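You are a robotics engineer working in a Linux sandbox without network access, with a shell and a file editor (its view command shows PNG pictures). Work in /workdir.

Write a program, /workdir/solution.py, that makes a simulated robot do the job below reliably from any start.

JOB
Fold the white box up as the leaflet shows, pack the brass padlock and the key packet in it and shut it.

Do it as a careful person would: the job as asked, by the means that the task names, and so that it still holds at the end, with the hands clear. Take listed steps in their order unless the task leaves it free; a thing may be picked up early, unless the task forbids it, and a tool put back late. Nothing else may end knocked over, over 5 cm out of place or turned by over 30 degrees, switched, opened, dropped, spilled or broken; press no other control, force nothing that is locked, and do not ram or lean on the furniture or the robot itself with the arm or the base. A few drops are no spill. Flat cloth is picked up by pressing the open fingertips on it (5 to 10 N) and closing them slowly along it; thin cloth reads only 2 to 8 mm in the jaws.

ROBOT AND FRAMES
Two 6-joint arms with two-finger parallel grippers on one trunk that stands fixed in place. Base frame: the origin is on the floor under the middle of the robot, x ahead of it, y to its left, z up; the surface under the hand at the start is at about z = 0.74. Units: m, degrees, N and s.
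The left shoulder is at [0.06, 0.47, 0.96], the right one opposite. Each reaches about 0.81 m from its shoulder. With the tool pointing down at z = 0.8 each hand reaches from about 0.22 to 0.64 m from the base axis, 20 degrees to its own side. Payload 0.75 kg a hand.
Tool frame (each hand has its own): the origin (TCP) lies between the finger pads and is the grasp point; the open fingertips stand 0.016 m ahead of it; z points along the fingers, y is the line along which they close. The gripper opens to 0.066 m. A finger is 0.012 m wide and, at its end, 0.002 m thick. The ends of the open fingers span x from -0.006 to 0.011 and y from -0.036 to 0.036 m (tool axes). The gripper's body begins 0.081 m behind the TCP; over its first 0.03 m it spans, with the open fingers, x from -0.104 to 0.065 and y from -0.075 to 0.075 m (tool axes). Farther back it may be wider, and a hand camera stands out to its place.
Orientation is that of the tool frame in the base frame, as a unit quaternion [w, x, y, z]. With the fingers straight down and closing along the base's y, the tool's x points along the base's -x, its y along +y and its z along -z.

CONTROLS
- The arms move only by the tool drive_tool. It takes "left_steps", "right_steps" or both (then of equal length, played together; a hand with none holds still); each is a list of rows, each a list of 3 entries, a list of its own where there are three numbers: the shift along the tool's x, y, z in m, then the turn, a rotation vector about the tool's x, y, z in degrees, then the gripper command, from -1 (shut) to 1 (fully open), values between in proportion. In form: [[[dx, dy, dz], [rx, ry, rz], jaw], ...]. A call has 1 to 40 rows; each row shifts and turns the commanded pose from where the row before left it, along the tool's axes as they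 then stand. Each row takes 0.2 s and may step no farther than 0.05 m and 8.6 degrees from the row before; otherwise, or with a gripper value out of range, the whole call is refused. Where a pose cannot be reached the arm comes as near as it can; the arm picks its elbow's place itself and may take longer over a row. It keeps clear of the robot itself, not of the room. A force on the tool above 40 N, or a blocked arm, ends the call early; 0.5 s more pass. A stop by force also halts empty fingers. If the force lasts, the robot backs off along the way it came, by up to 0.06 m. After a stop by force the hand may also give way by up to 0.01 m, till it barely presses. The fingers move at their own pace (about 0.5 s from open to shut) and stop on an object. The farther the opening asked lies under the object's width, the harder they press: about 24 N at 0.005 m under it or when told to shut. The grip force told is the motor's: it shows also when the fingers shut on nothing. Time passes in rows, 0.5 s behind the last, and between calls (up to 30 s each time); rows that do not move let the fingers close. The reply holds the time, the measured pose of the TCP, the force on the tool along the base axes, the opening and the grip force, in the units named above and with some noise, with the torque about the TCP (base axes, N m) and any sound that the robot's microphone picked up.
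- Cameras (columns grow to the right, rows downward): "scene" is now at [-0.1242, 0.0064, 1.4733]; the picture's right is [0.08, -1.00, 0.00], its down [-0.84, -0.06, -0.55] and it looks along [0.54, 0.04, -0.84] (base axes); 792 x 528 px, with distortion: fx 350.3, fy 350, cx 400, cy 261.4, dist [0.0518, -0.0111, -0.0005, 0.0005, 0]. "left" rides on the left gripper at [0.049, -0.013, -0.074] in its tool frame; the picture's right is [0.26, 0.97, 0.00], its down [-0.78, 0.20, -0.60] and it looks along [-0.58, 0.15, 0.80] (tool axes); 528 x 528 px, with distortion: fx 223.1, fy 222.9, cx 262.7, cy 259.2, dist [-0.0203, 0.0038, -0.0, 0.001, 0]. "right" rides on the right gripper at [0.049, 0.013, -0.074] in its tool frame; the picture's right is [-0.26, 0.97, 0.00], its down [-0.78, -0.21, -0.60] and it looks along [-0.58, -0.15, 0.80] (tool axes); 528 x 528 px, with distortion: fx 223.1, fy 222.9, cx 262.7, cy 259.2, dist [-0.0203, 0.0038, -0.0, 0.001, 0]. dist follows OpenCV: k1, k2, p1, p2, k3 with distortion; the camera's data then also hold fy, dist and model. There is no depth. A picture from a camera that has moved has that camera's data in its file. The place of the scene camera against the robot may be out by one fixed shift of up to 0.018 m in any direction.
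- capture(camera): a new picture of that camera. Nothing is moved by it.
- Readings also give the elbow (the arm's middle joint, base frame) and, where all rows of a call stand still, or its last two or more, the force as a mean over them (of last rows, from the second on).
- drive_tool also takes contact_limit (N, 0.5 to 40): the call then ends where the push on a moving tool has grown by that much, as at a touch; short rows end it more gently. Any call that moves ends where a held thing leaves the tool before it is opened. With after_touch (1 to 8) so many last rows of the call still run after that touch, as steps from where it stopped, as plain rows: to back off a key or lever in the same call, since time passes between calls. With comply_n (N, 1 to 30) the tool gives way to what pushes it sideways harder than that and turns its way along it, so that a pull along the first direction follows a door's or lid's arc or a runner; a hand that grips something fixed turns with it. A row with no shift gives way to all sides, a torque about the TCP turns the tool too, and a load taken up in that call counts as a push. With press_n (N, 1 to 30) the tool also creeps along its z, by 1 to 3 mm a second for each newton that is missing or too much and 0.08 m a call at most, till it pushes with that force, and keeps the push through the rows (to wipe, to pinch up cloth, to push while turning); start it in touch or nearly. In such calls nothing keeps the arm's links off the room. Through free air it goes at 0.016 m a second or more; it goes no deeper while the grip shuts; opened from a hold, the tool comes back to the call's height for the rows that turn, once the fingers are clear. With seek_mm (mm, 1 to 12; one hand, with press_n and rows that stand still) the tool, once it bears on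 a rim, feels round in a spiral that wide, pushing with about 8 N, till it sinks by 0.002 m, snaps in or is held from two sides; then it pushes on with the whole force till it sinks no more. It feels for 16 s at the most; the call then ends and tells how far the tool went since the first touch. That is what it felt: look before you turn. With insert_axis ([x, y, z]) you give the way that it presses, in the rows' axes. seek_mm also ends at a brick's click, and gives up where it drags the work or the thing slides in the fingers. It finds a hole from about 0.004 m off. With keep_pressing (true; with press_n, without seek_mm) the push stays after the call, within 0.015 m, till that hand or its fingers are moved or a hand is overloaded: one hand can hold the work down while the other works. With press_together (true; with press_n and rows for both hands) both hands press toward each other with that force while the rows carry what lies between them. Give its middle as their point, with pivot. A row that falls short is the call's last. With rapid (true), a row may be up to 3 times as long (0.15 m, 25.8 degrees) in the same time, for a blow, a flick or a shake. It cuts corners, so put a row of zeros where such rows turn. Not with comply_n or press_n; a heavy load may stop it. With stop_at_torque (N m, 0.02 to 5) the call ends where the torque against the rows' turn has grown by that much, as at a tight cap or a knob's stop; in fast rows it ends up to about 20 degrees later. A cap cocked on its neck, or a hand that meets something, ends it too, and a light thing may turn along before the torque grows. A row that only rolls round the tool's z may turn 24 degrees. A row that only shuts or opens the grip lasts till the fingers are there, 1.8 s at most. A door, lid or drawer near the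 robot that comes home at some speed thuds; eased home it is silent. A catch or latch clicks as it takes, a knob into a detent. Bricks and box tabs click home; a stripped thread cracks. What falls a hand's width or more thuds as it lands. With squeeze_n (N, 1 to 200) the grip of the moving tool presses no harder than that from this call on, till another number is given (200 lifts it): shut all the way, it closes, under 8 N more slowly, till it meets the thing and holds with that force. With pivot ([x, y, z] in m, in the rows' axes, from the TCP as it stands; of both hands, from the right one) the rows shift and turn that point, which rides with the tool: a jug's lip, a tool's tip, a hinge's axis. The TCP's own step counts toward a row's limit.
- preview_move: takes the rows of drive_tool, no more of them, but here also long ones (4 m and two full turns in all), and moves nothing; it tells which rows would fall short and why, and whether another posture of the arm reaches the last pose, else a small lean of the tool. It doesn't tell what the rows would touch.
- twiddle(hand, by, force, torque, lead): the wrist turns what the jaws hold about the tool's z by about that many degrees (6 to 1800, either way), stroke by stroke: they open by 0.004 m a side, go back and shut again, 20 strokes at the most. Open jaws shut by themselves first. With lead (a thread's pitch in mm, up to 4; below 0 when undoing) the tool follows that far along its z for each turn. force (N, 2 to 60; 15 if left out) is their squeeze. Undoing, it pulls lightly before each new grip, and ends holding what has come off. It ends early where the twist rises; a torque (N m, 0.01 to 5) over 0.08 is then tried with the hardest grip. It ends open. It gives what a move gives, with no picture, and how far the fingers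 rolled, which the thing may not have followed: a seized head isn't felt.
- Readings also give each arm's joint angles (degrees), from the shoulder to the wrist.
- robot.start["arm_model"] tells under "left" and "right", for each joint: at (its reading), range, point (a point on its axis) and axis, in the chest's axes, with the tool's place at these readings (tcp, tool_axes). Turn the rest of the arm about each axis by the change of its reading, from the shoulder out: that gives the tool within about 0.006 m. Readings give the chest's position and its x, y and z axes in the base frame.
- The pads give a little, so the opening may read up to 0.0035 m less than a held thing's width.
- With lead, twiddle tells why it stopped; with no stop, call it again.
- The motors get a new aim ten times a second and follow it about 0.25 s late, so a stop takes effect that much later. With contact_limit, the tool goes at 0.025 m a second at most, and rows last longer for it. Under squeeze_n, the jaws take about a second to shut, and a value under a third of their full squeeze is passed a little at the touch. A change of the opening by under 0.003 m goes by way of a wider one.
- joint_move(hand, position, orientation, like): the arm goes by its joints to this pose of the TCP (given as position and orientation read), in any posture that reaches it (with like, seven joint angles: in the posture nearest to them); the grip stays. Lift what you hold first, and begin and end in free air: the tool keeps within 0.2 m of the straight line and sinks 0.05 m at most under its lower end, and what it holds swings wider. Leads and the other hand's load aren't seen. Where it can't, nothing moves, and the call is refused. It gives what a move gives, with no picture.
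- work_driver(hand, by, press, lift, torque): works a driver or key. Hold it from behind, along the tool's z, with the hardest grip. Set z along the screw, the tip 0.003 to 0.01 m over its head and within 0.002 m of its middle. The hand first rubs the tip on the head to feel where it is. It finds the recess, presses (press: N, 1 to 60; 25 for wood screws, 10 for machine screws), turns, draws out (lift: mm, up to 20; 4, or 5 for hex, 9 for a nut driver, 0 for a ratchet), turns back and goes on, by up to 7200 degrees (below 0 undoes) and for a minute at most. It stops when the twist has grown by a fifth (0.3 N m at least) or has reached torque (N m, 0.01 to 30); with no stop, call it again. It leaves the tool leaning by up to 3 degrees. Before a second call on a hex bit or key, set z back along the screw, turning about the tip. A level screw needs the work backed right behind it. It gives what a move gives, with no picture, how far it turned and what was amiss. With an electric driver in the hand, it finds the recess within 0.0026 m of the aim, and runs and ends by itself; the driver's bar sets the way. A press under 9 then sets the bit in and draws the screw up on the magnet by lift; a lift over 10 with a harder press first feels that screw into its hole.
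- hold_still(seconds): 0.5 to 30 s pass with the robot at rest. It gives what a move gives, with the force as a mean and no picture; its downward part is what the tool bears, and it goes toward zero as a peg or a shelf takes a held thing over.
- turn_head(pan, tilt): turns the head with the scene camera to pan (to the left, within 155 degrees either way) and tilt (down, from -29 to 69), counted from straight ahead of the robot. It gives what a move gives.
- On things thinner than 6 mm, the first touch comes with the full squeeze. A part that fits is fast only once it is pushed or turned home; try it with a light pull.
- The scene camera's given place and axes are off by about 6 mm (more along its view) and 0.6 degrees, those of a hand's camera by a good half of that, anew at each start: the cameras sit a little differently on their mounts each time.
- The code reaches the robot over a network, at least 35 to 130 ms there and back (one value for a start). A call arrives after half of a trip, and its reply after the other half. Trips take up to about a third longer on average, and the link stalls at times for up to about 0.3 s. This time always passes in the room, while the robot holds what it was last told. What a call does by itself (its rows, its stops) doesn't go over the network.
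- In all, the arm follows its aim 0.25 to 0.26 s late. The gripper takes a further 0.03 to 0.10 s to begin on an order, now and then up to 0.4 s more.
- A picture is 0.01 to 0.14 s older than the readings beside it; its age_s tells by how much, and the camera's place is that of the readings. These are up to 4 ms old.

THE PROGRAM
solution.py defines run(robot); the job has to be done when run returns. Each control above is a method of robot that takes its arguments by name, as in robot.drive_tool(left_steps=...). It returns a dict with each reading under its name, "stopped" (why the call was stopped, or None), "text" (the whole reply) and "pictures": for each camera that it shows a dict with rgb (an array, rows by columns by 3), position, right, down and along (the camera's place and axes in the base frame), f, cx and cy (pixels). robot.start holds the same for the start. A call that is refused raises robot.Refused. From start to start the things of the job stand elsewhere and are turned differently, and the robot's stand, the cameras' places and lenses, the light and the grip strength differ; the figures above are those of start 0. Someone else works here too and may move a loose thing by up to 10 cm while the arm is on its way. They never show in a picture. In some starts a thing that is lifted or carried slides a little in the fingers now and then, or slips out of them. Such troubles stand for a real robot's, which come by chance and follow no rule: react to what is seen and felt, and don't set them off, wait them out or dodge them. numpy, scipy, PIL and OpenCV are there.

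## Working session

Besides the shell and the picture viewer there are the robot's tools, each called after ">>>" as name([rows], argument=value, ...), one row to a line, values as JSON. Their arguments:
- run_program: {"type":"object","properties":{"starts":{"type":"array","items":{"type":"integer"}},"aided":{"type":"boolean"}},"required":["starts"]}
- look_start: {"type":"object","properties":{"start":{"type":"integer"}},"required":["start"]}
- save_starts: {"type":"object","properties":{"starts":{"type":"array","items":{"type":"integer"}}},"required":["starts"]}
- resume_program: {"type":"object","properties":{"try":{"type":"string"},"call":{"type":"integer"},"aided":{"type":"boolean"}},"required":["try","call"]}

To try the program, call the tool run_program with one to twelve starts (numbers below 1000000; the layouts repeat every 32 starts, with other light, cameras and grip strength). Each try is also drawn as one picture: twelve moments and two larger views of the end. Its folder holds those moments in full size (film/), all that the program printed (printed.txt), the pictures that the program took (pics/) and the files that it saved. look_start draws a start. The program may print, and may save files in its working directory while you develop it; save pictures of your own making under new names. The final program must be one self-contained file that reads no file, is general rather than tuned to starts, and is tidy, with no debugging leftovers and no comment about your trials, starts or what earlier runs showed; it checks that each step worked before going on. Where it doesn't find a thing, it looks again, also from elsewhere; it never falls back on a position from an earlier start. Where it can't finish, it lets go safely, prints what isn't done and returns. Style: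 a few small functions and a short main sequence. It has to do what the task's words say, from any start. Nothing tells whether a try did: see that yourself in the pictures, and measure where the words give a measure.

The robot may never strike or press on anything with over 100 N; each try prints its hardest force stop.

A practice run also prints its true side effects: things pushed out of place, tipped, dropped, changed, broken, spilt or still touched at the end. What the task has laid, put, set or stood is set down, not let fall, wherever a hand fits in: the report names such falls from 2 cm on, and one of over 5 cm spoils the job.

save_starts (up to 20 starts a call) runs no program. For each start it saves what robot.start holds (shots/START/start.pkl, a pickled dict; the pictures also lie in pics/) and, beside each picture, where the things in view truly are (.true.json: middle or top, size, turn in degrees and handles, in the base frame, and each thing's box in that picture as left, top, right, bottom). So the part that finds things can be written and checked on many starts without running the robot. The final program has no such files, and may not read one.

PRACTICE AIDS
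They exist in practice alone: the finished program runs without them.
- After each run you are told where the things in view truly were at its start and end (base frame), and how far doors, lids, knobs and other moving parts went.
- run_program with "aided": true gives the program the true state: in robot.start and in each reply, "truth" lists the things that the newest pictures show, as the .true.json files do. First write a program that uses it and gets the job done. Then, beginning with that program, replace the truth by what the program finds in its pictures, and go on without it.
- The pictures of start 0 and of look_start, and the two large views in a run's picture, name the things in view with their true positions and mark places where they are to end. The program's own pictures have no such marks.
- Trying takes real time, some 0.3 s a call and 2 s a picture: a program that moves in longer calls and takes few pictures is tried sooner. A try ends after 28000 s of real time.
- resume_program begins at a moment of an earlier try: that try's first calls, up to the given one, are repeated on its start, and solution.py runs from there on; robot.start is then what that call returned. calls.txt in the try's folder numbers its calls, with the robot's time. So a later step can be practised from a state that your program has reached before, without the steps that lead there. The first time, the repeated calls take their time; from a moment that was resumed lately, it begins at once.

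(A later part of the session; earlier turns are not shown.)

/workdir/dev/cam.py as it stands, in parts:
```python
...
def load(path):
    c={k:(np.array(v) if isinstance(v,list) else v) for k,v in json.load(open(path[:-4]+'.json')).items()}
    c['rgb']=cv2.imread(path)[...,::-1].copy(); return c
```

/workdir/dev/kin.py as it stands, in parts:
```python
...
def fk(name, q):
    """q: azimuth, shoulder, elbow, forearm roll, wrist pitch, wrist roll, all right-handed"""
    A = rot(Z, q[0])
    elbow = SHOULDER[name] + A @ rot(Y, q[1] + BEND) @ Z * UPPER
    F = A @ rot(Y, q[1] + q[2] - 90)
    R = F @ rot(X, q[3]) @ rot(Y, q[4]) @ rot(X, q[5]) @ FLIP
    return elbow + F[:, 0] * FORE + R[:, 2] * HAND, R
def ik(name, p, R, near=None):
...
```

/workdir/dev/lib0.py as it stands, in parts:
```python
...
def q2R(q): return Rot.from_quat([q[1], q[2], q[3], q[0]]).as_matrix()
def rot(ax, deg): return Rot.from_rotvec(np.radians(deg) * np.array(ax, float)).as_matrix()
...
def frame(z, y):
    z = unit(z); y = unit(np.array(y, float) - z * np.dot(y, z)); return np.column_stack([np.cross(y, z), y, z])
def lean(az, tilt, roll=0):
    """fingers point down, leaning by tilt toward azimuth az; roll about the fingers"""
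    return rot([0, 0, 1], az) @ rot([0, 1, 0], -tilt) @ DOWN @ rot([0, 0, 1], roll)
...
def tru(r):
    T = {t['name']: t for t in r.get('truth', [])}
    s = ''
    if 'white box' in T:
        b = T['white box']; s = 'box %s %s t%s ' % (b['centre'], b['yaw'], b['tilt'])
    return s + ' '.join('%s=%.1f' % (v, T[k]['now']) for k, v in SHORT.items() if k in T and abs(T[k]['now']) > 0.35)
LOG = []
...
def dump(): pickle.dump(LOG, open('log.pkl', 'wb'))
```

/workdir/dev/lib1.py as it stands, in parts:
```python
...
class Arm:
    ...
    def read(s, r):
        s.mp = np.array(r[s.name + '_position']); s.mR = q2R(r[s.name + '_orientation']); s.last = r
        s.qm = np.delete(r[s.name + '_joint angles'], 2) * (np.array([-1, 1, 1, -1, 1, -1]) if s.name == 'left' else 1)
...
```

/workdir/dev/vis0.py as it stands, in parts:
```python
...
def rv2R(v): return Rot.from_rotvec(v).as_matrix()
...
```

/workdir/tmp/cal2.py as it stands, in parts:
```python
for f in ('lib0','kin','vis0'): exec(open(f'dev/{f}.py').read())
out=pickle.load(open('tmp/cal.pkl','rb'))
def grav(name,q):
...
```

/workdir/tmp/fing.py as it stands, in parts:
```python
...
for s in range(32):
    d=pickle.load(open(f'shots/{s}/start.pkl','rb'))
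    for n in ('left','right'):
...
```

```bash
cd /workdir; cat > tmp/cal3.py <<'E'
for f in ('lib0','kin','vis0'): exec(open(f'dev/{f}.py').read())
out=pickle.load(open('tmp/cal.pkl','rb'))
def model(name,q,v):
    p,R=fk(name,q+v[:6]); R=R@rv2R(np.radians(v[6:9])); return p+R@v[9:12]/1000+v[12:15]/1000,R
CAL={}
for (s,name),rows in out.items():
    rows=[r for r in rows if r['n']>120 and r['med']>0.1]
    for r in rows: r['qq']=ik(name,r['pm'],r['Rm'],r['q'])
    def fun(v):
        o=[]
        for r in rows:
            p,R=model(name,r['qq'],v); o+=[(p-r['p'])*1000,Rot.from_matrix(R@r['R'].T).as_rotvec()*200]
        return np.r_[np.concatenate(o),v*0.1]
    f=least_squares(fun,np.zeros(15),loss='soft_l1'); print(s,name,len(rows),f.x.round(1),np.sqrt((f.fun[:-15].reshape(-1,6)**2).mean(0)).round(2))
    key=tuple(pickle.load(open(f'shots/{s}/start.pkl','rb'))['head pan, tilt'])
    CAL[s,name]=f.x.round(3).tolist()
open('dev/calib.py','w').write('CAL='+repr(CAL)+'\n')
E
python3 tmp/cal3.py; cat dev/calib.py; python3 - <<'E'
import pickle
d=pickle.load(open('/workdir/shots/23/start.pkl','rb')); print({k:(v if k not in('pictures','text') else None) for k,v in d.items()})
print({k:v for k,v in d['pictures']['left'].items() if k!='rgb'})
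E
```

```text
1 right 20 [-1.2 -0.4  0.1  4.2 -1.2  0.7  0.  -0.5  0.7 -0.1  0.1 -0.4 -4.2 -3.9 -1.3] [0.65 0.41 0.5  0.34 0.51 0.51]
1 left 18 [ 0.7  0.1  0.2 -2.1  2.2 -1.4 -0.2  0.1 -1.4 -0.3 -0.1  0.4  7.5  0.9  1.8] [0.85 0.33 0.5  0.33 0.54 0.49]
23 right 21 [-0.8 -0.5  0.3  3.2 -2.9  1.8  0.1 -0.1  1.8 -0.1  0.1  0.2 -8.5 -4.3 -0.6] [0.67 0.4  0.46 0.28 0.48 0.38]
23 left 20 [-0.7 -0.3  0.5  1.2 -2.8 -1.4 -0.1 -0.2 -1.4 -0.5  0.2  0.1 -5.9  1.2  1.1] [0.75 0.3  0.49 0.39 0.47 0.5 ]
27 right 21 [ 0.9  0.  -0.  -2.3 -1.   0.4  0.1 -0.1  0.4 -0.1  0.2  0.3 -2.5 -0.  -0.9] [0.54 0.35 0.34 0.3  0.58 0.35]
27 left 20 [ 0.6 -0.1 -0.2 -2.4  3.   0.9 -0.4 -0.3  0.9 -0.7  0.1  0.5  9.5  2.  -0.2] [0.91 0.49 0.47 0.42 0.64 0.4 ]
CAL={(1, 'right'): [-1.217, -0.36, 0.136, 4.171, -1.234, 0.696, 0.025, -0.503, 0.696, -0.078, 0.079, -0.396, -4.247, -3.9, -1.274], (1, 'left'): [0.708, 0.071, 0.209, -2.061, 2.185, -1.392, -0.196, 0.138, -1.392, -0.326, -0.122, 0.427, 7.474, 0.942, 1.815], (23, 'right'): [-0.786, -0.497, 0.307, 3.245, -2.949, 1.822, 0.086, -0.11, 1.822, -0.143, 0.14, 0.179, -8.451, -4.278, -0.625], (23, 'left'): [-0.69, -0.328, 0.475, 1.194, -2.766, -1.416, -0.134, -0.212, -1.416, -0.509, 0.158, 0.052, -5.945, 1.186, 1.095], (27, 'right'): [0.865, 0.045, -0.027, -2.334, -1.004, 0.362, 0.053, -0.096, 0.362, -0.071, 0.158, 0.283, -2.46, -0.013, -0.909], (27, 'left'): [0.584, -0.128, -0.213, -2.409, 2.965, 0.852, -0.372, -0.291, 0.853, -0.66, 0.117, 0.495, 9.49, 1.977, -0.25]}
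{'stopped': None, 'text': None, 't': 0.0, 'left_position': [0.3063, 0.1771, 1.0727], 'left_orientation': [-0.004, 0.001, 1.0, 0.006], 'left_contact_force': [-0.1, 0.8, 0.1], 'left_torque': [0.03, 0.03, 0.0], 'left_opening': 0.0659, 'left_finger_force': 0.1, 'left_joint angles': [50.0, 5.2, 0.0, 81.2, -0.1, 94.5, 49.8], 'left_elbow': [0.1167, 0.4046, 1.2528], 'right_position': [0.3474, -0.0572, 1.0113], 'right_orientation': [-0.004, -0.002, 1.0, -0.007], 'right_contact_force': [-0.2, -1.6, -1.8], 'right_torque': [0.02, -0.01, 0.0], 'right_opening': 0.066, 'right_finger_force': 0.0, 'right_joint angles': [55.2, 31.5, 0.0, 53.5, -0.1, 96.0, 54.9], 'right_elbow': [0.1808, -0.3005, 1.1832], 'chest position': [-0.0001, 0.0001, 0.9602], 'chest axes': [[1.0, 0.0004, 0.0], [-0.0004, 1.0, 0.0], [0.0, 0.0, 1.0]], 'head pan, tilt': [25.3, 57.5], 'pictures': None, 'arm_model': {'left': {'at': [49.97, 5.17, 0.0, 81.17, -0.06, 94.5, 49.8], 'range': [[-175.0, 175.0], [-104.0, 70.0], [0.0, 0.0], [2.0, 178.0], [-175.0, 175.0], [-105.0, 126.0], [-175.0, 175.0]], 'point': [[0.06, 0.47, -0.048], [0.06, 0.47, 0.0], [0.06, 0.47, 0.0], [0.1155, 0.4039, 0.2934], [0.2439, 0.251, 0.3062], [0.3081, 0.1746, 0.3125], [0.3072, 0.1759, 0.2078]], 'axis': [[0.0, 0.0, -1.0], [0.7657, 0.6432, 0.0], [0.0, 0.0, 0.0], [0.7657, 0.6432, 0.0], [-0.6418, 0.7642, -0.0637], [0.7657, 0.6432, 0.0011], [0.0087, -0.0121, 0.9999]], 'slides': [False, False, False, False, False, False, False], 'tcp': [0.3064, 0.177, 0.1128], 'tool_axes': [[-1.0, 0.0021, 0.0079], [0.0022, 0.9999, 0.012], [-0.0079, 0.0121, -0.9999]]}, 'right': {'at': [55.19, 31.51, 0.0, 53.47, -0.09, 95.97, 54.91], 'range': [[-175.0, 175.0], [-104.0, 70.0], [0.0, 0.0], [2.0, 178.0], [-175.0, 175.0], [-105.0, 126.0], [-175.0, 175.0]], 'point': [[0.06, -0.47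, -0.0481], [0.06, -0.47, 0.0], [0.06, -0.47, 0.0], [0.1785, -0.2996, 0.2247], [0.2922, -0.136, 0.2422], [0.3491, -0.0542, 0.2509], [0.3482, -0.0557, 0.1462]], 'axis': [[0.0, 0.0, 1.0], [-0.8211, 0.5708, 0.0], [0.0, 0.0, 0.0], [-0.8211, 0.5708, 0.0], [0.5686, 0.8179, 0.0875], [-0.821, 0.5709, -0.0015], [-0.0082, -0.0144, -0.9999]], 'slides': [False, False, False, False, False, False, False], 'tcp': [0.3475, -0.0571, 0.0512], 'tool_axes': [[-1.0, -0.004, 0.0074], [-0.0041, 0.9999, -0.0144], [-0.0074, -0.0144, -0.9999]]}}}
{'position': array([0.2586, 0.1644, 1.1476]), 'right': array([-0.2537,  0.9673,  0.0122]), 'down': array([0.781 , 0.1974, 0.5926]), 'along': array([ 0.5707,  0.1598, -0.8054]), 'f': 223.1, 'cx': 262.7, 'cy': 259.2, 'fy': 222.9, 'dist': array([-0.0203,  0.0038, -0.    ,  0.001 ,  0.    ]), 'model': 'radial', 'age_s': 0.089}
```

```bash
cd /workdir; cat > dev/lib2.py <<'E'
PLAY = np.array([0.12, 0.7, 0.38, 0.35, 0.4, 0.4])
def rvec(A, B): return Rot.from_matrix(A.T @ B).as_rotvec(degrees=True)
def spin(v): return Rot.from_rotvec(v, degrees=True).as_matrix()
def extra_of(r): return [l for l in r['text'].split('\n') if not l.startswith(('t:', 'left_', 'right_', 'chest', 'head pan', 'left joints', 'right joints'))]
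class Arm:
    """true poses; `tip` = (x, side, z): the point that is steered, side times half the gap along y"""
    def __init__(s, robot, name, v):
        s.robot, s.name, s.v = robot, name, np.array(v)
        s.tip = np.array([0.004, 0, 0.0163]); s.side = 0
        s.gap = min(0.066, robot.start[name + '_opening'])
        s.read(robot.start); s.sync()
    def true(s, q):
        v = s.v; p, R = fk(s.name, q + v[:6]); R = R @ spin(v[6:9]); return p + R @ v[9:12] / 1000 + v[12:15] / 1000, R
    def joints(s, p, R, near):
        v = s.v; q = ik(s.name, p - R @ v[9:12] / 1000 - v[12:15] / 1000, R @ spin(v[6:9]).T, near)
        return None if q is None else q - v[:6]
    def read(s, r):
        s.rp = np.array(r[s.name + '_position']); s.rR = q2R(r[s.name + '_orientation']); s.last = r
        qm = np.delete(r[s.name + '_joint angles'], 2) * (np.array([-1, 1, 1, -1, 1, -1]) if s.name == 'left' else 1)
        s.qm = ik(s.name, s.rp, s.rR, qm)
        if s.qm is None: s.qm = qm
        s.mp, s.mR = s.true(s.qm); s.opening = r[s.name + '_opening']
    def sync(s):
        s.cp, s.cR = s.rp.copy(), s.rR.copy(); s.q = s.qm.copy(); s.p, s.R = s.mp.copy(), s.mR.copy(); s.lead = np.zeros(6)
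    def off(s, gap=None): return s.tip + Y * s.side * (s.gap if gap is None else gap) / 2
    def at(s): return s.p + s.R @ s.off()
    def mat(s): return s.mp + s.mR @ s.off(s.opening)
    def row(s, q):
        dq = q - s.q; s.q = q
        s.lead = np.clip(s.lead + 8 * np.clip(dq, -1, 1), -PLAY, PLAY)
        cp, cR = fk(s.name, q + s.lead)
        row = [(s.cR.T @ (cp - s.cp)).tolist(), rvec(s.cR, cR).tolist(), float(np.clip(s.gap / 0.033 - 1, -1, 1))]
        s.cp, s.cR = cp, cR
        return row
    def plan(s, way, step=0.02, turn=5):
        rows = []
        for w in way:
            t1 = np.array(w[0], float) if w[0] is not None else s.at(); R1 = w[1] if len(w) > 1 and w[1] is not None else s.R
            g0 = s.gap; g1 = w[2] if len(w) > 2 and w[2] is not None else g0
            t0, R0 = s.at(), s.R; rv = rvec(R0, R1)
            n = int(max(1, np.ceil(np.linalg.norm(t1 - t0) / step - 1e-6), np.ceil(np.linalg.norm(rv) / turn - 1e-6)))
            for i in range(1, n + 1):
                s.gap = g0 + (g1 - g0) * i / n
                s.R = R0 @ spin(rv * i / n); s.p = t0 + (t1 - t0) * i / n - s.R @ s.off()
                q = s.joints(s.p, s.R, s.q)
                assert q is not None, ('unreachable', s.name, s.p)
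                rows.append(s.row(q))
        return rows
    def jplan(s, p, R, gap=None):
        if gap is not None: s.gap = gap
        q0 = s.q; q1 = s.joints(p - R @ s.off(), R, None if q0 is None else q0 * [1, 1, 1, 0, 0, 0] + [0, 0, 0, 0, 60, 0])
        assert q1 is not None, ('unreachable', s.name, p)
        n = 1
        while True:
            P = [fk(s.name, q0 + (q1 - q0) * t) for t in np.linspace(0, 1, n + 1)]
            if all(np.linalg.norm(a[0] - b[0]) < 0.035 and np.linalg.norm(rvec(a[1], b[1])) < 6.5 for a, b in zip(P, P[1:])): break
            n += 1
        rows = [s.row(q0 + (q1 - q0) * t) for t in np.linspace(0, 1, n + 1)[1:]]
        s.p, s.R = s.true(s.q)
        return rows
    def send(s, rows, quiet=False, **kw): return drive({s: rows}, quiet, **kw)
    def way(s, way, step=0.02, turn=5, quiet=False, **kw): return s.send(s.plan(way, step, turn), quiet, **kw)
    def go(s, p=None, R=None, gap=None, **kw): return s.way([(p, R, gap)], **kw)
    def jgo(s, p, R, gap=None, quiet=True): return s.send(s.jplan(np.array(p, float), R, gap), quiet)
    def by(s, d, **kw): return s.go(s.at() + d, **kw)
    def snap(s, cam=None):
        r = s.robot.capture(camera=cam or s.name)
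        LOG.append(dict(cam=cam or s.name, pic=r['pictures'][cam or s.name], state={k: v for k, v in s.last.items() if k != 'pictures'}, truth=r.get('truth')))
        TRUTH[0] = r
        return r
TRUTH = [None]
def drive(plans, quiet=False, **kw):
    n = max(map(len, plans.values()))
    for a, rows in plans.items(): rows += [[[0, 0, 0], [0, 0, 0], rows[-1][2]]] * (n - len(rows))
    for i in range(0, n, 40):
        r = a.robot.drive_tool(**{a.name + '_steps': rows[i:i + 40] for a, rows in plans.items()}, **kw)
        extra = extra_of(r)
        if r['stopped'] or any('out of reach' in l for l in extra): break
    TRUTH[0] = r
    line = ''
    for a in plans:
        a.read(r)
        line += '%s %s err %s F%s g%.1f ' % (a.name[0], (a.at() * 1000).round().astype(int), ((a.mat() - a.at()) * 1000).round(1), np.round(r[a.name + '_contact_force']).astype(int), a.opening * 1000)
        if r['stopped'] or any('out of reach' in l and a.name in l for l in extra): a.sync()
    if not quiet or extra: print(line + tru(r), *extra)
    return r
def boxframe(r=None):
    r = r or TRUTH[0]
    T = {t['name']: t for t in r['truth']}; b = T['white box']
    Rb = rot(Z, b['yaw']); c = np.array([b['centre'][0], b['centre'][1], 0.74])
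    return (lambda x, y, z: c + Rb @ np.array([x, y, z]) / 1000), Rb
def arms(robot, start):
    TRUTH[0] = robot.start
    return Arm(robot, 'left', CAL[start, 'left']), Arm(robot, 'right', CAL[start, 'right'])
E
cat > mk.sh <<'E'
#!/bin/sh
cd /workdir; cat dev/lib0.py dev/kin.py dev/calib.py dev/lib2.py "$@" > solution.py
E
chmod +x mk.sh
cat > dev/e6.py <<'E'
def run(robot):
    L, R = arms(robot, 23)
    drive({L: L.jplan(np.array([0.33, 0.4, 0.98]), lean(0, 0)), R: R.jplan(np.array([0.33, -0.4, 0.98]), lean(0, 0))}, True)
    R.snap('scene')
    # one-hand pinch of the far side (x_b < 0), finger '-' on the base
    for top in (15, 30, 45):
        B, Rb = boxframe()
        out = -Rb[:, 0]; ax = np.cross(out, Z)
        R.side = -1
        R0 = frame(-Z, out)
        if R0[1, 0] > 0: R0 = frame(-Z, -out); R.side = 1
        T = lambda a: rot(ax, a) @ R0
        print(ik('right', B(-80, -30, 20), T(-2)))
        R.jgo(B(-79, 30, 50), T(-2), 0.066)
        R.go(B(-79, 30, 8), step=0.01)
        R.go(B(-79, 30, -8), step=0.004)
        R.go(None, None, 0.057)
        R.snap()
        for a in range(3, top + 1, 3): R.go(None, T(a), 0.057 - a * 0.00005)
        R.snap()
        R.go(None, None, 0.066)
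        R.by([0, 0, 0.05])
        R.snap('scene')
        if 'L=' in tru(TRUTH[0]) and float(tru(TRUTH[0]).split('L=')[1].split()[0]) > 3: break
    dump()
E
./mk.sh dev/e6.py; python3 - <<'E'
exec(open('/workdir/solution.py').read())
for nm in ('right','left'):
  for t in (0,15,30,45):
    print(nm,t,ik(nm,np.array([0.503,-0.07,0.76]),rot(Y,-t)@frame(-Z,X)))
E
```

```text
right 0 [ 42.07997021  69.04050257  30.96388      0.          79.99561743 132.07997021]
right 15 [ 45.63458768  57.22549918  56.25805511 -12.80910901  56.57170338 141.78070506]
right 30 [ 49.38691125  52.62385891  70.05450945 -34.45402293  42.13699822 162.24915467]
right 45 [  52.98565689   52.23717977   78.45773829  -65.39497081   38.38928564 -167.13188515]
left 0 None
left 15 None
left 30 None
left 45 None
```

>>> run_program(starts=[23], aided=true)

```text
start 23: the program crashed; ended at 3 s after 2 calls; force stops 0; side effects: none; picture: runs/014_start23/film.png
truly, at the start (base frame, m): white box middle [0.424, -0.049, 0.741], turned -173.0 degrees; brass padlock middle [0.382, 0.335, 0.748], turned -17.0 degrees; white box inside top [0.424, -0.051, 0.743], turned -173.0 degrees; key packet middle [0.422, 0.204, 0.748], turned -35.0 degrees; white box right side middle [0.312, -0.062, 0.741], turned to -0.0 degrees (shut 90.0, open 0.0); white box right front ear middle [0.3, 0.034, 0.741], turned to -0.0 degrees (shut 90.0, open 0.0); white box right back ear middle [0.323, -0.159, 0.741], turned to 0.0 degrees (shut 90.0, open 0.0); white box front wall middle [0.413, 0.048, 0.741], turned to -0.0 degrees (shut 90.0, open 0.0); white box back wall middle [0.436, -0.147, 0.741], turned to -0.0 degrees (shut 90.0, open 0.0); white box wall top middle [0.409, 0.078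, 0.741], turned to -0.0 degrees (shut 90.0, open 0.0); white box inner wall middle [0.406, 0.107, 0.741], turned to -0.0 degrees (shut 90.0, open 0.0); white box left side middle [0.536, -0.036, 0.741], turned to -0.0 degrees (shut 90.0, open 0.0); white box right lid wing middle [0.345, -0.254, 0.741], turned to 0.0 degrees (shut 90.0, open 0.0); white box left front ear middle [0.525, 0.061, 0.741], turned to -0.0 degrees (shut 90.0, open 0.0); white box lid middle [0.446, -0.239, 0.741], turned to -0.0 degrees (shut 90.0, open 0.0); white box left back ear middle [0.548, -0.133, 0.741], turned to 0.0 degrees (shut 90.0, open 0.0)
truly, at the end (base frame, m): white box middle [0.424, -0.049, 0.741], turned -173.0 degrees; brass padlock middle [0.382, 0.335, 0.748], turned -17.0 degrees; white box inside top [0.424, -0.051, 0.743], turned -173.0 degrees; key packet middle [0.422, 0.204, 0.748], turned -35.0 degrees; white box lid flap middle [0.457, -0.327, 0.741], turned to 0.0 degrees (shut 90.0, open 0.0); white box right lid wing middle [0.345, -0.254, 0.741], turned to 0.0 degrees (shut 90.0, open 0.0); lever key middle [0.365, 0.627, 0.781], turned -90.0 degrees; white box lid middle [0.446, -0.239, 0.741], turned to -0.0 degrees (shut 90.0, open 0.0); cover screw middle [0.363, 0.657, 0.765], turned 90.0 degrees; white box right back ear middle [0.323, -0.159, 0.741], turned to 0.0 degrees (shut 90.0, open 0.0); white box back wall middle [0.436, -0.147, 0.741], turned to -0.0 degrees (shut 90.0, open 0.0); white box left lid wing middle [0.548, -0.23, 0.741], turned to 0.0 degrees (shut 90.0, open 0.0); white box inner wall middle [0.406, 0.107, 0.741], turned to -0.0 degrees (shut 90.0, open 0.0); white box wall top middle [0.409, 0.078, 0.741], turned to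 -0.0 degrees (shut 90.0, open 0.0); white box right side middle [0.312, -0.062, 0.741], turned to -0.0 degrees (shut 90.0, open 0.0); white box left back ear middle [0.548, -0.133, 0.741], turned to 0.0 degrees (shut 90.0, open 0.0)
truly, parts that move: white box right side turns from 90 (shut) to 0 (open) degrees: -0 at the start, -0 to -0 on the way, -0 at the end; white box right front ear turns from 90 (shut) to 0 (open) degrees: -0 at the start, -0 to -0 on the way, -0 at the end; white box right back ear turns from 90 (shut) to 0 (open) degrees: 0 at the start, 0 to 0 on the way, 0 at the end; white box front wall turns from 90 (shut) to 0 (open) degrees: -0 at the start, -0 to -0 on the way, -0 at the end; white box back wall turns from 90 (shut) to 0 (open) degrees: -0 at the start, -0 to -0 on the way, -0 at the end; white box wall top turns from 90 (shut) to 0 (open) degrees: -0 at the start, -0 to -0 on the way, -0 at the end; white box inner wall turns from 90 (shut) to 0 (open) degrees: -0 at the start, -0 to -0 on the way, -0 at the end; white box left side turns from 90 (shut) to 0 (open) degrees: -0 at the start, -0 to -0 on the way, -0 at the end
None
Traceback (most recent call last):
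  File "solution.py", line 187, in run
    R.jgo(B(-79, 30, 50), T(-2), 0.066)
    ~~~~~^^^^^^^^^^^^^^^^^^^^^^^^^^^^^^
  File "solution.py", line 143, in jgo
    def jgo(s, p, R, gap=None, quiet=True): return s.send(s.jplan(np.array(p, float), R, gap), quiet)
                                                          ~~~~~~~^^^^^^^^^^^^^^^^^^^^^^^^^^^^
  File "solution.py", line 131, in jplan
    assert q1 is not None, ('unreachable', s.name, p)
           ^^^^^^^^^^^^^^
AssertionError: ('unreachable', 'right', array([ 0.50606723, -0.06914871,  0.79      ]))
```

```bash
cd /workdir; cat > dev/e6.py <<'E'
def ang(k):
    for w in tru(TRUTH[0]).split():
        if w.startswith(k + '='): return float(w.split('=')[1])
    return 0
def run(robot):
    L, R = arms(robot, 23)
    drive({L: L.jplan(np.array([0.33, 0.4, 0.98]), lean(0, 0)), R: R.jplan(np.array([0.33, -0.4, 0.98]), lean(0, 0))}, True)
    R.snap('scene')
    for top in (15, 30, 45):
        B, Rb = boxframe()
        out = -Rb[:, 0]; ax = np.cross(out, Z)
        R.side = 1; R.tip = np.array([0.0089, 0, 0.0165])
        R0 = rot(out, 15) @ frame(-Z, -out)
        T = lambda a: rot(ax, a) @ R0
        R.jgo(B(-79, 30, 40), T(-2), 0.066)
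        R.go(B(-79, 30, 8), step=0.01)
        R.go(B(-79, 30, -8), step=0.004)
        R.go(None, None, 0.057)
        for a in range(3, top + 1, 3): R.go(None, T(a), 0.057 - a * 0.00005)
        if top == 45: R.snap()
        R.go(None, None, 0.066)
        R.by([0, 0, 0.05])
        if ang('L') > 3: break
    R.snap()
    dump()
E
./mk.sh dev/e6.py
```

```text
(no output)
```

>>> run_program(starts=[23], aided=true)

```text
start 23: the program crashed; ended at 3 s after 2 calls; force stops 0; side effects: none; picture: runs/015_start23/film.png
truly, at the start (base frame, m): white box middle [0.424, -0.049, 0.741], turned -173.0 degrees; brass padlock middle [0.382, 0.335, 0.748], turned -17.0 degrees; white box inside top [0.424, -0.051, 0.743], turned -173.0 degrees; key packet middle [0.422, 0.204, 0.748], turned -35.0 degrees; white box right side middle [0.312, -0.062, 0.741], turned to -0.0 degrees (shut 90.0, open 0.0); white box right front ear middle [0.3, 0.034, 0.741], turned to -0.0 degrees (shut 90.0, open 0.0); white box right back ear middle [0.323, -0.159, 0.741], turned to 0.0 degrees (shut 90.0, open 0.0); white box front wall middle [0.413, 0.048, 0.741], turned to -0.0 degrees (shut 90.0, open 0.0); white box back wall middle [0.436, -0.147, 0.741], turned to -0.0 degrees (shut 90.0, open 0.0); white box wall top middle [0.409, 0.078, 0.741], turned to -0.0 degrees (shut 90.0, open 0.0); white box inner wall middle [0.406, 0.107, 0.741], turned to -0.0 degrees (shut 90.0, open 0.0); white box left side middle [0.536, -0.036, 0.741], turned to -0.0 degrees (shut 90.0, open 0.0); white box right lid wing middle [0.345, -0.254, 0.741], turned to 0.0 degrees (shut 90.0, open 0.0); white box left front ear middle [0.525, 0.061, 0.741], turned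 to -0.0 degrees (shut 90.0, open 0.0); white box lid middle [0.446, -0.239, 0.741], turned to -0.0 degrees (shut 90.0, open 0.0); white box left back ear middle [0.548, -0.133, 0.741], turned to 0.0 degrees (shut 90.0, open 0.0)
truly, at the end (base frame, m): white box middle [0.424, -0.049, 0.741], turned -173.0 degrees; brass padlock middle [0.382, 0.335, 0.748], turned -17.0 degrees; white box inside top [0.424, -0.051, 0.743], turned -173.0 degrees; key packet middle [0.422, 0.204, 0.748], turned -35.0 degrees; white box lid flap middle [0.457, -0.327, 0.741], turned to 0.0 degrees (shut 90.0, open 0.0); white box right lid wing middle [0.345, -0.254, 0.741], turned to 0.0 degrees (shut 90.0, open 0.0); lever key middle [0.365, 0.627, 0.781], turned -90.0 degrees; white box lid middle [0.446, -0.239, 0.741], turned to -0.0 degrees (shut 90.0, open 0.0); cover screw middle [0.363, 0.657, 0.765], turned 90.0 degrees; white box right back ear middle [0.323, -0.159, 0.741], turned to 0.0 degrees (shut 90.0, open 0.0); white box back wall middle [0.436, -0.147, 0.741], turned to -0.0 degrees (shut 90.0, open 0.0); white box left lid wing middle [0.548, -0.23, 0.741], turned to 0.0 degrees (shut 90.0, open 0.0); white box inner wall middle [0.406, 0.107, 0.741], turned to -0.0 degrees (shut 90.0, open 0.0); white box wall top middle [0.409, 0.078, 0.741], turned to -0.0 degrees (shut 90.0, open 0.0); white box right side middle [0.312, -0.062, 0.741], turned to -0.0 degrees (shut 90.0, open 0.0); white box left back ear middle [0.548, -0.133, 0.741], turned to 0.0 degrees (shut 90.0, open 0.0)
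truly, parts that move: white box right side turns from 90 (shut) to 0 (open) degrees: -0 at the start, -0 to -0 on the way, -0 at the end; white box right front ear turns from 90 (shut) to 0 (open) degrees: -0 at the start, -0 to -0 on the way, -0 at the end; white box right back ear turns from 90 (shut) to 0 (open) degrees: 0 at the start, 0 to 0 on the way, 0 at the end; white box front wall turns from 90 (shut) to 0 (open) degrees: -0 at the start, -0 to -0 on the way, -0 at the end; white box back wall turns from 90 (shut) to 0 (open) degrees: -0 at the start, -0 to -0 on the way, -0 at the end; white box wall top turns from 90 (shut) to 0 (open) degrees: -0 at the start, -0 to -0 on the way, -0 at the end; white box inner wall turns from 90 (shut) to 0 (open) degrees: -0 at the start, -0 to -0 on the way, -0 at the end; white box left side turns from 90 (shut) to 0 (open) degrees: -0 at the start, -0 to -0 on the way, -0 at the end
Traceback (most recent call last):
  File "solution.py", line 188, in run
    R.jgo(B(-79, 30, 40), T(-2), 0.066)
    ~~~~~^^^^^^^^^^^^^^^^^^^^^^^^^^^^^^
  File "solution.py", line 143, in jgo
    def jgo(s, p, R, gap=None, quiet=True): return s.send(s.jplan(np.array(p, float), R, gap), quiet)
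                                                          ~~~~~~~^^^^^^^^^^^^^^^^^^^^^^^^^^^^
  File "solution.py", line 131, in jplan
    assert q1 is not None, ('unreachable', s.name, p)
           ^^^^^^^^^^^^^^
AssertionError: ('unreachable', 'right', array([ 0.50606723, -0.06914871,  0.78      ]))
```

```bash
cd /workdir; cat runs/015*/printed.txt
```

```text
Traceback (most recent call last):
  File "solution.py", line 188, in run
    R.jgo(B(-79, 30, 40), T(-2), 0.066)
    ~~~~~^^^^^^^^^^^^^^^^^^^^^^^^^^^^^^
  File "solution.py", line 143, in jgo
    def jgo(s, p, R, gap=None, quiet=True): return s.send(s.jplan(np.array(p, float), R, gap), quiet)
                                                          ~~~~~~~^^^^^^^^^^^^^^^^^^^^^^^^^^^^
  File "solution.py", line 131, in jplan
    assert q1 is not None, ('unreachable', s.name, p)
           ^^^^^^^^^^^^^^
AssertionError: ('unreachable', 'right', array([ 0.50606723, -0.06914871,  0.78      ]))
```

```bash
cd /workdir; cat > dev/mock.py <<'E'
import sys, pickle, json, os, copy
import numpy as np
S=int(sys.argv[1]); G={}
exec(open('/workdir/solution.py').read(),G)
from scipy.spatial.transform import Rotation as Rot
class Robot:
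    class Refused(Exception): pass
    def __init__(s):
        s.start=pickle.load(open(f'/workdir/shots/{S}/start.pkl','rb')); s.start['truth']=json.load(open(f'/workdir/shots/{S}/pics/000_scene.true.json'))['things']
        s.st={k:v for k,v in s.start.items() if k!='pictures'}; s.st['text']=''; s.q={}; s.n=0; s.lo={}; s.hi={}
        s.P={n:(np.array(s.st[n+'_position']),G['q2R'](s.st[n+'_orientation'])) for n in('left','right')}
    def drive_tool(s,**kw):
        for n in('left','right'):
            p,R=s.P[n]
            for d,w,j in kw.get(n+'_steps',[]):
                assert np.linalg.norm(d)<=0.05 and np.linalg.norm(w)<=8.6 and abs(j)<=1,(d,w,j)
                p=p+R@d; R=R@Rot.from_rotvec(w,degrees=True).as_matrix(); s.n+=1
                q=s.q[n]=G['ik'](n,p,R,s.q.get(n)); s.st[n+'_opening']=(j+1)*0.033
                s.lo[n]=np.minimum(s.lo.get(n,q),q); s.hi[n]=np.maximum(s.hi.get(n,q),q)
                s.st[n+'_joint angles']=np.insert(q*(np.array([-1,1,1,-1,1,-1]) if n=='left' else 1),2,0).tolist()
            s.P[n]=p,R; s.st[n+'_position']=p.tolist(); s.st[n+'_orientation']=np.roll(Rot.from_matrix(R).as_quat(),1).tolist()
        return dict(s.st)
    def capture(s,camera): return dict(s.st,pictures={camera:s.start['pictures'][camera]})
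    def hold_still(s,**kw): return dict(s.st)
    def turn_head(s,**kw): return dict(s.st)
os.chdir('/workdir/tmp'); r=Robot()
import io,contextlib
with contextlib.redirect_stdout(io.StringIO()) if len(sys.argv)<3 else contextlib.nullcontext(): G['run'](r)
print('ok rows',r.n); [print(n,r.lo[n].round(),r.hi[n].round()) for n in r.lo]
E
sed -i 's/rot(out, 15)/rot(out, 25)/; s/B(-79, 30,/B(-79, 45,/g' dev/e6.py; ./mk.sh dev/e6.py; python3 dev/mock.py 23
```

```text
ok rows 118
left [-45. -12.  86.  -2.  79. -45.] [-13.   2. 115.  -0.  92. -11.]
right [  15.  -11.   31.  -20.   -7. -179.] [ 52.  72. 114. 106.  94.  51.]
```

>>> run_program(starts=[23], aided=true)

```text
start 23: the program ran to its end; ended at 56 s after 52 calls; force stops 0; side effects: pk box is still touched; picture: runs/016_start23/film.png
truly, at the start (base frame, m): white box middle [0.424, -0.049, 0.741], turned -173.0 degrees; brass padlock middle [0.382, 0.335, 0.748], turned -17.0 degrees; white box inside top [0.424, -0.051, 0.743], turned -173.0 degrees; key packet middle [0.422, 0.204, 0.748], turned -35.0 degrees; white box right side middle [0.312, -0.062, 0.741], turned to -0.0 degrees (shut 90.0, open 0.0); white box right front ear middle [0.3, 0.034, 0.741], turned to -0.0 degrees (shut 90.0, open 0.0); white box right back ear middle [0.323, -0.159, 0.741], turned to 0.0 degrees (shut 90.0, open 0.0); white box front wall middle [0.413, 0.048, 0.741], turned to -0.0 degrees (shut 90.0, open 0.0); white box back wall middle [0.436, -0.147, 0.741], turned to -0.0 degrees (shut 90.0, open 0.0); white box wall top middle [0.409, 0.078, 0.741], turned to -0.0 degrees (shut 90.0, open 0.0); white box inner wall middle [0.406, 0.107, 0.741], turned to -0.0 degrees (shut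 90.0, open 0.0); white box left side middle [0.536, -0.036, 0.741], turned to -0.0 degrees (shut 90.0, open 0.0); white box right lid wing middle [0.345, -0.254, 0.741], turned to 0.0 degrees (shut 90.0, open 0.0); white box left front ear middle [0.525, 0.061, 0.741], turned to -0.0 degrees (shut 90.0, open 0.0); white box lid middle [0.446, -0.239, 0.741], turned to -0.0 degrees (shut 90.0, open 0.0); white box left back ear middle [0.548, -0.133, 0.741], turned to 0.0 degrees (shut 90.0, open 0.0)
truly, at the end (base frame, m): white box middle [0.427, -0.056, 0.741], turned -176.0 degrees; brass padlock middle [0.382, 0.335, 0.748], turned -17.0 degrees; white box inside top [0.428, -0.058, 0.743], turned -176.0 degrees; key packet middle [0.422, 0.204, 0.748], turned -35.0 degrees; white box left side middle [0.54, -0.048, 0.742], turned to 0.1 degrees (shut 90.0, open 0.0); white box left back ear middle [0.547, -0.145, 0.742], turned to 1.0 degrees (shut 90.0, open 0.0); white box back wall middle [0.435, -0.154, 0.741], turned to 0.0 degrees (shut 90.0, open 0.0); white box left front ear middle [0.533, 0.05, 0.742], turned to 0.0 degrees (shut 90.0, open 0.0); white box left lid wing middle [0.543, -0.242, 0.742], turned to 0.0 degrees (shut 90.0, open 0.0); white box front wall middle [0.42, 0.042, 0.742], turned to 0.1 degrees (shut 90.0, open 0.0); white box lid middle [0.441, -0.247, 0.742], turned to -0.0 degrees (shut 90.0, open 0.0); leaflet middle [0.711, -0.072, 0.873], turned -95.0 degrees; white box wall top middle [0.418, 0.072, 0.742], turned to -0.0 degrees (shut 90.0, open 0.0); white box right side middle [0.315, -0.064, 0.742], turned to 0.0 degrees (shut 90.0, open 0.0); white box right back ear middle [0.322, -0.161, 0.742], turned to 0.1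 degrees (shut 90.0, open 0.0); white box inner wall middle [0.416, 0.101, 0.742], turned to -0.0 degrees (shut 90.0, open 0.0)
truly, parts that move: white box right side turns from 90 (shut) to 0 (open) degrees: -0 at the start, -0 to -0 on the way, 0 at the end; white box right front ear turns from 90 (shut) to 0 (open) degrees: -0 at the start, -0 to -0 on the way, -0 at the end; white box right back ear turns from 90 (shut) to 0 (open) degrees: 0 at the start, 0 to 0.1 on the way, 0.1 at the end; white box front wall turns from 90 (shut) to 0 (open) degrees: -0 at the start, -0 to 0.3 on the way, 0.1 at the end; white box back wall turns from 90 (shut) to 0 (open) degrees: -0 at the start, -0 to 0.2 on the way, 0 at the end; white box wall top turns from 90 (shut) to 0 (open) degrees: -0 at the start, -0 to -0 on the way, -0 at the end; white box inner wall turns from 90 (shut) to 0 (open) degrees: -0 at the start, -0 to -0 on the way, -0 at the end; white box left side turns from 90 (shut) to 0 (open) degrees: -0 at the start, -0.2 to 4.7 on the way, 0.1 at the end
505 -86 782] err [ -4.3  -4.5 -16.1] F[ 6  4 -8] g65.8 box [0.419, -0.051, 0.742] -174.0 t0 L=1.3
r [502 -87 748] err [-1.1  1.6 -2.2] F[-18 -12  10] g65.3 box [0.423, -0.048, 0.742] -174.0 t0 
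r [502 -87 732] err [ 4.6  5.5 12.1] F[-16 -12  20] g64.5 box [0.427, -0.045, 0.742] -174.0 t0 lb=1.0
r [502 -87 732] err [ 6.8  5.5 11.6] F[20 12  6] g58.6 box [0.425, -0.045, 0.742] -174.0 t0 lb=1.0
r [502 -87 732] err [ 6.2  4.7 11.2] F[15 10  7] g56.8 box [0.425, -0.045, 0.741] -174.0 t0 lb=1.0
r [502 -87 732] err [ 6.1  4.7 11.2] F[15 10  7] g56.6 box [0.425, -0.045, 0.741] -174.0 t0 lb=1.0
r [502 -87 732] err [ 6.3  4.7 11.2] F[13  9  8] g56.6 box [0.425, -0.045, 0.741] -174.0 t0 lb=1.0
r [502 -87 732] err [ 6.2  4.8 11.4] F[12  8  8] g56.6 box [0.425, -0.045, 0.741] -174.0 t0 lb=1.0
r [502 -87 732] err [ 6.8  4.7 11.5] F[6 4 8] g55.1 box [0.425, -0.045, 0.741] -174.0 t0 lb=1.0
r [502 -87 732] err [ 6.8  4.5 11.4] F[9 5 8] g55.3 box [0.425, -0.045, 0.741] -174.0 t0 lb=1.0
r [502 -87 732] err [ 6.5  4.9 11.4] F[9 7 7] g55.1 box [0.425, -0.045, 0.741] -174.0 t0 lb=1.0
r [502 -87 732] err [ 6.9  4.7 11.5] F[7 5 8] g54.9 box [0.425, -0.045, 0.741] -174.0 t0 lb=1.0
r [502 -87 732] err [ 6.6  4.5 12. ] F[9 4 8] g54.6 box [0.425, -0.045, 0.741] -174.0 t0 lb=1.0
r [502 -87 732] err [ 6.6  5.  11.8] F[5 3 8] g54.9 box [0.425, -0.045, 0.741] -174.0 t0 lb=1.0
r [502 -87 732] err [ 6.6  4.8 12.1] F[7 4 7] g54.5 box [0.425, -0.045, 0.741] -174.0 t0 lb=1.0
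r [502 -87 732] err [ 6.9  5.  12.7] F[5 1 6] g54.3 box [0.425, -0.045, 0.741] -174.0 t0 lb=1.0
r [502 -87 732] err [ 5.1  2.5 10.4] F[1 1 5] g54.6 box [0.425, -0.045, 0.741] -174.0 t0 lb=1.0
r [502 -87 732] err [4.6 1.8 9.9] F[3 2 2] g54.5 box [0.425, -0.045, 0.741] -174.0 t0 lb=1.0 right hand out of reach, approached as far as the arm can: row 1 (row 1: the arm can't take that pose from this posture; short by 0.007 m and 2.0 degrees)
r [507 -86 742] err [-0.2 -1.  -0. ] F[5 4 0] g54.3 box [0.425, -0.045, 0.741] -174.0 t0 lb=1.0 right hand out of reach, approached as far as the arm can: row 1 (row 1: joint 6 at its end (1 is at the shoulder); short by 0.006 m and 2.0 degrees)
r [506 -87 742] err [-0.4 -0.3  0.9] F[-8 -3 10] g65.8 box [0.424, -0.047, 0.741] -174.0 t0 lb=1.0
r [506 -87 792] err [  3.  -11.7 -47.9] F[ 5  5 -4] g65.0 box [0.427, -0.056, 0.741] -176.0 t0 lb=1.0 right hand out of reach, approached as far as the arm can: row 1 (row 1: joint 6 at its end (1 is at the shoulder); short by 0.012 m and 4.0 degrees)
```

```bash
cd /workdir; cat runs/016*/printed.txt
```

```text
r [508 -84 748] err [-1.4  2.6 -2.5] F[-2 -2  2] g66.0 box [0.424, -0.049, 0.741] -173.0 t0 
r [508 -84 732] err [ 0.9  4.  11.5] F[3 1 5] g66.0 box [0.424, -0.049, 0.741] -173.0 t0  right hand out of reach, approached as far as the arm can: row 3 (row 3: joint 2 at its end (1 is at the shoulder); short by 0.005 m and 0.0 degrees)
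r [509 -80 743] err [ 2.1  0.3 -0.4] F[22 13  1] g58.6 box [0.426, -0.048, 0.741] -174.0 t0 L=0.4
r [509 -80 743] err [ 1.6 -0.2 -0.4] F[18 10  2] g58.6 box [0.425, -0.048, 0.741] -174.0 t0 L=4.7
r [509 -80 743] err [ 1.7 -0.2 -0.4] F[15  9  3] g56.9 box [0.425, -0.048, 0.741] -174.0 t0 L=0.9
r [509 -80 743] err [ 1.6 -0.3 -0.4] F[15 10  2] g56.7 box [0.425, -0.048, 0.741] -174.0 t0 L=0.9
r [509 -80 743] err [ 1.6 -0.3 -0.5] F[15  8  2] g56.7 box [0.425, -0.048, 0.741] -174.0 t0 L=0.9
r [509 -80 743] err [ 1.3 -0.4 -0.3] F[12  8  2] g56.9 box [0.425, -0.048, 0.741] -174.0 t0 L=0.9
r [509 -80 743] err [-0.3 -0.6  0. ] F[-13 -10  12] g65.5 box [0.423, -0.048, 0.741] -174.0 t0 L=0.9
r [509 -80 793] err [ -4.5  -3.5 -15.3] F[ 5  4 -7] g65.6 box [0.422, -0.05, 0.741] -174.0 t0 L=0.9
r [505 -86 748] err [-0.9 -0.3 -3.9] F[-21 -14  10] g64.3 box [0.422, -0.05, 0.741] -174.0 t0 L=0.9
r [505 -86 732] err [ 4.2  1.9 11.4] F[-12 -10  22] g63.0 box [0.422, -0.049, 0.741] -174.0 t0 L=0.9
r [505 -86 732] err [ 6.8  3.5 11.1] F[18 10  7] g57.3 box [0.425, -0.048, 0.741] -174.0 t0 L=1.3
r [505 -86 732] err [ 6.6  3.4 11.1] F[15  8 10] g56.8 box [0.425, -0.048, 0.741] -174.0 t0 L=1.4
r [505 -86 732] err [ 6.5  3.2 11. ] F[13  8 10] g57.0 box [0.425, -0.048, 0.741] -174.0 t0 L=1.4
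r [505 -86 732] err [ 7.   3.1 11. ] F[12  6 10] g56.8 box [0.425, -0.048, 0.741] -174.0 t0 L=1.4
r [505 -86 732] err [ 6.6  3.1 11.2] F[11  5  9] g57.1 box [0.425, -0.048, 0.741] -174.0 t0 L=1.4
r [505 -86 732] err [ 6.7  3.2 11.3] F[10  5 10] g56.7 box [0.425, -0.047, 0.741] -174.0 t0 L=1.4
r [505 -86 732] err [ 6.9  3.3 11.5] F[ 8  5 10] g56.6 box [0.425, -0.047, 0.741] -174.0 t0 L=1.4
r [505 -86 732] err [ 6.8  3.  11.4] F[8 4 9] g56.4 box [0.425, -0.047, 0.741] -174.0 t0 L=1.4
r [505 -86 732] err [ 7.   3.3 11.6] F[8 5 8] g54.7 box [0.426, -0.047, 0.741] -174.0 t0 L=1.4
r [505 -86 732] err [ 7.3  3.3 11.6] F[7 4 8] g54.5 box [0.426, -0.047, 0.741] -174.0 t0 L=1.4
r [505 -86 732] err [ 7.3  3.7 11.9] F[8 5 8] g54.3 box [0.426, -0.047, 0.741] -174.0 t0 L=1.4
r [505 -86 732] err [ 5.6  3.1 11.9] F[-12 -10  20] g65.0 box [0.424, -0.048, 0.741] -174.0 t0 L=1.3
r [505 -86 782] err [ -4.3  -4.5 -16.1] F[ 6  4 -8] g65.8 box [0.419, -0.051, 0.742] -174.0 t0 L=1.3
r [502 -87 748] err [-1.1  1.6 -2.2] F[-18 -12  10] g65.3 box [0.423, -0.048, 0.742] -174.0 t0 
r [502 -87 732] err [ 4.6  5.5 12.1] F[-16 -12  20] g64.5 box [0.427, -0.045, 0.742] -174.0 t0 lb=1.0
r [502 -87 732] err [ 6.8  5.5 11.6] F[20 12  6] g58.6 box [0.425, -0.045, 0.742] -174.0 t0 lb=1.0
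r [502 -87 732] err [ 6.2  4.7 11.2] F[15 10  7] g56.8 box [0.425, -0.045, 0.741] -174.0 t0 lb=1.0
r [502 -87 732] err [ 6.1  4.7 11.2] F[15 10  7] g56.6 box [0.425, -0.045, 0.741] -174.0 t0 lb=1.0
r [502 -87 732] err [ 6.3  4.7 11.2] F[13  9  8] g56.6 box [0.425, -0.045, 0.741] -174.0 t0 lb=1.0
r [502 -87 732] err [ 6.2  4.8 11.4] F[12  8  8] g56.6 box [0.425, -0.045, 0.741] -174.0 t0 lb=1.0
r [502 -87 732] err [ 6.8  4.7 11.5] F[6 4 8] g55.1 box [0.425, -0.045, 0.741] -174.0 t0 lb=1.0
r [502 -87 732] err [ 6.8  4.5 11.4] F[9 5 8] g55.3 box [0.425, -0.045, 0.741] -174.0 t0 lb=1.0
r [502 -87 732] err [ 6.5  4.9 11.4] F[9 7 7] g55.1 box [0.425, -0.045, 0.741] -174.0 t0 lb=1.0
r [502 -87 732] err [ 6.9  4.7 11.5] F[7 5 8] g54.9 box [0.425, -0.045, 0.741] -174.0 t0 lb=1.0
r [502 -87 732] err [ 6.6  4.5 12. ] F[9 4 8] g54.6 box [0.425, -0.045, 0.741] -174.0 t0 lb=1.0
r [502 -87 732] err [ 6.6  5.  11.8] F[5 3 8] g54.9 box [0.425, -0.045, 0.741] -174.0 t0 lb=1.0
r [502 -87 732] err [ 6.6  4.8 12.1] F[7 4 7] g54.5 box [0.425, -0.045, 0.741] -174.0 t0 lb=1.0
r [502 -87 732] err [ 6.9  5.  12.7] F[5 1 6] g54.3 box [0.425, -0.045, 0.741] -174.0 t0 lb=1.0
r [502 -87 732] err [ 5.1  2.5 10.4] F[1 1 5] g54.6 box [0.425, -0.045, 0.741] -174.0 t0 lb=1.0
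r [502 -87 732] err [4.6 1.8 9.9] F[3 2 2] g54.5 box [0.425, -0.045, 0.741] -174.0 t0 lb=1.0 right hand out of reach, approached as far as the arm can: row 1 (row 1: the arm can't take that pose from this posture; short by 0.007 m and 2.0 degrees)
r [507 -86 742] err [-0.2 -1.  -0. ] F[5 4 0] g54.3 box [0.425, -0.045, 0.741] -174.0 t0 lb=1.0 right hand out of reach, approached as far as the arm can: row 1 (row 1: joint 6 at its end (1 is at the shoulder); short by 0.006 m and 2.0 degrees)
r [506 -87 742] err [-0.4 -0.3  0.9] F[-8 -3 10] g65.8 box [0.424, -0.047, 0.741] -174.0 t0 lb=1.0
r [506 -87 792] err [  3.  -11.7 -47.9] F[ 5  5 -4] g65.0 box [0.427, -0.056, 0.741] -176.0 t0 lb=1.0 right hand out of reach, approached as far as the arm can: row 1 (row 1: joint 6 at its end (1 is at the shoulder); short by 0.012 m and 4.0 degrees)
```

View /workdir/runs/016_start23/film.png

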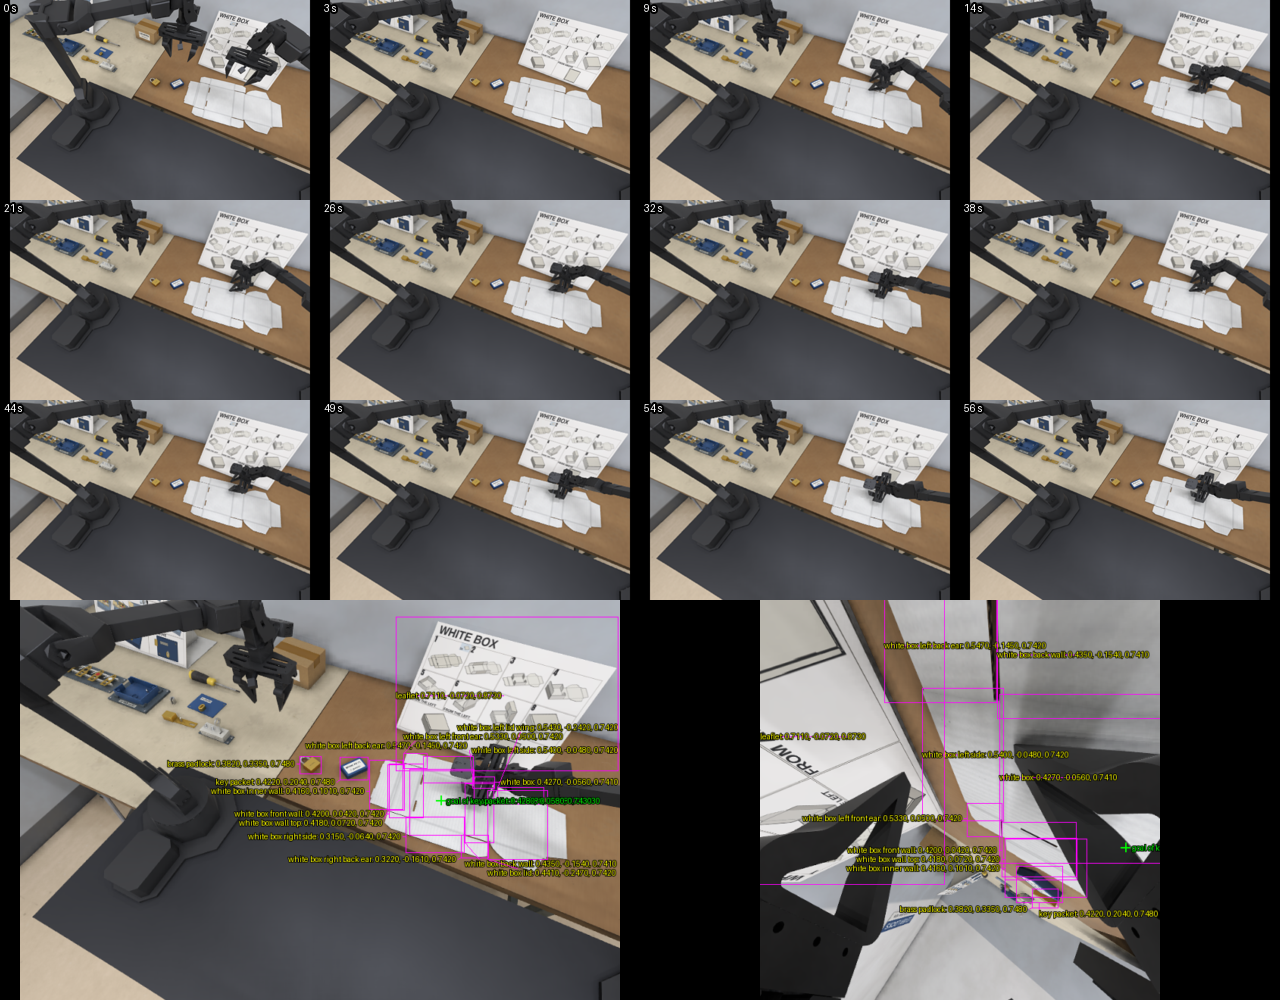

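```bash
cd /workdir; ls runs/016_start23 runs/016_start23/film runs/016_start23/pics; head -5 runs/016_start23/calls.txt; python3 -c "
import cv2,glob
for f in sorted(glob.glob('runs/016_start23/film/*'))[:2]: print(f,cv2.imread(f).shape)"
```

```text
runs/016_start23:
calls.txt
film
film.png
log.pkl
pics
printed.txt
solution.py

runs/016_start23/film:
00_0s.png
01_3s.png
02_9s.png
03_14s.png
04_21s.png
05_26s.png
06_32s.png
07_38s.png
08_44s.png
09_49s.png
10_54s.png
11_56s.png

runs/016_start23/pics:
000_left.json
000_left.png
000_right.json
000_right.png
000_scene.json
000_scene.png
002_scene.json
002_scene.png
058_right.json
058_right.png
061_right.json
061_right.png
1 3.1 s drive_tool
2 3.2 s capture
3 7.1 s drive_tool
4 8.7 s drive_tool
5 9.9 s drive_tool
runs/016_start23/film/00_0s.png (400, 640, 3)
runs/016_start23/film/01_3s.png (400, 640, 3)
```

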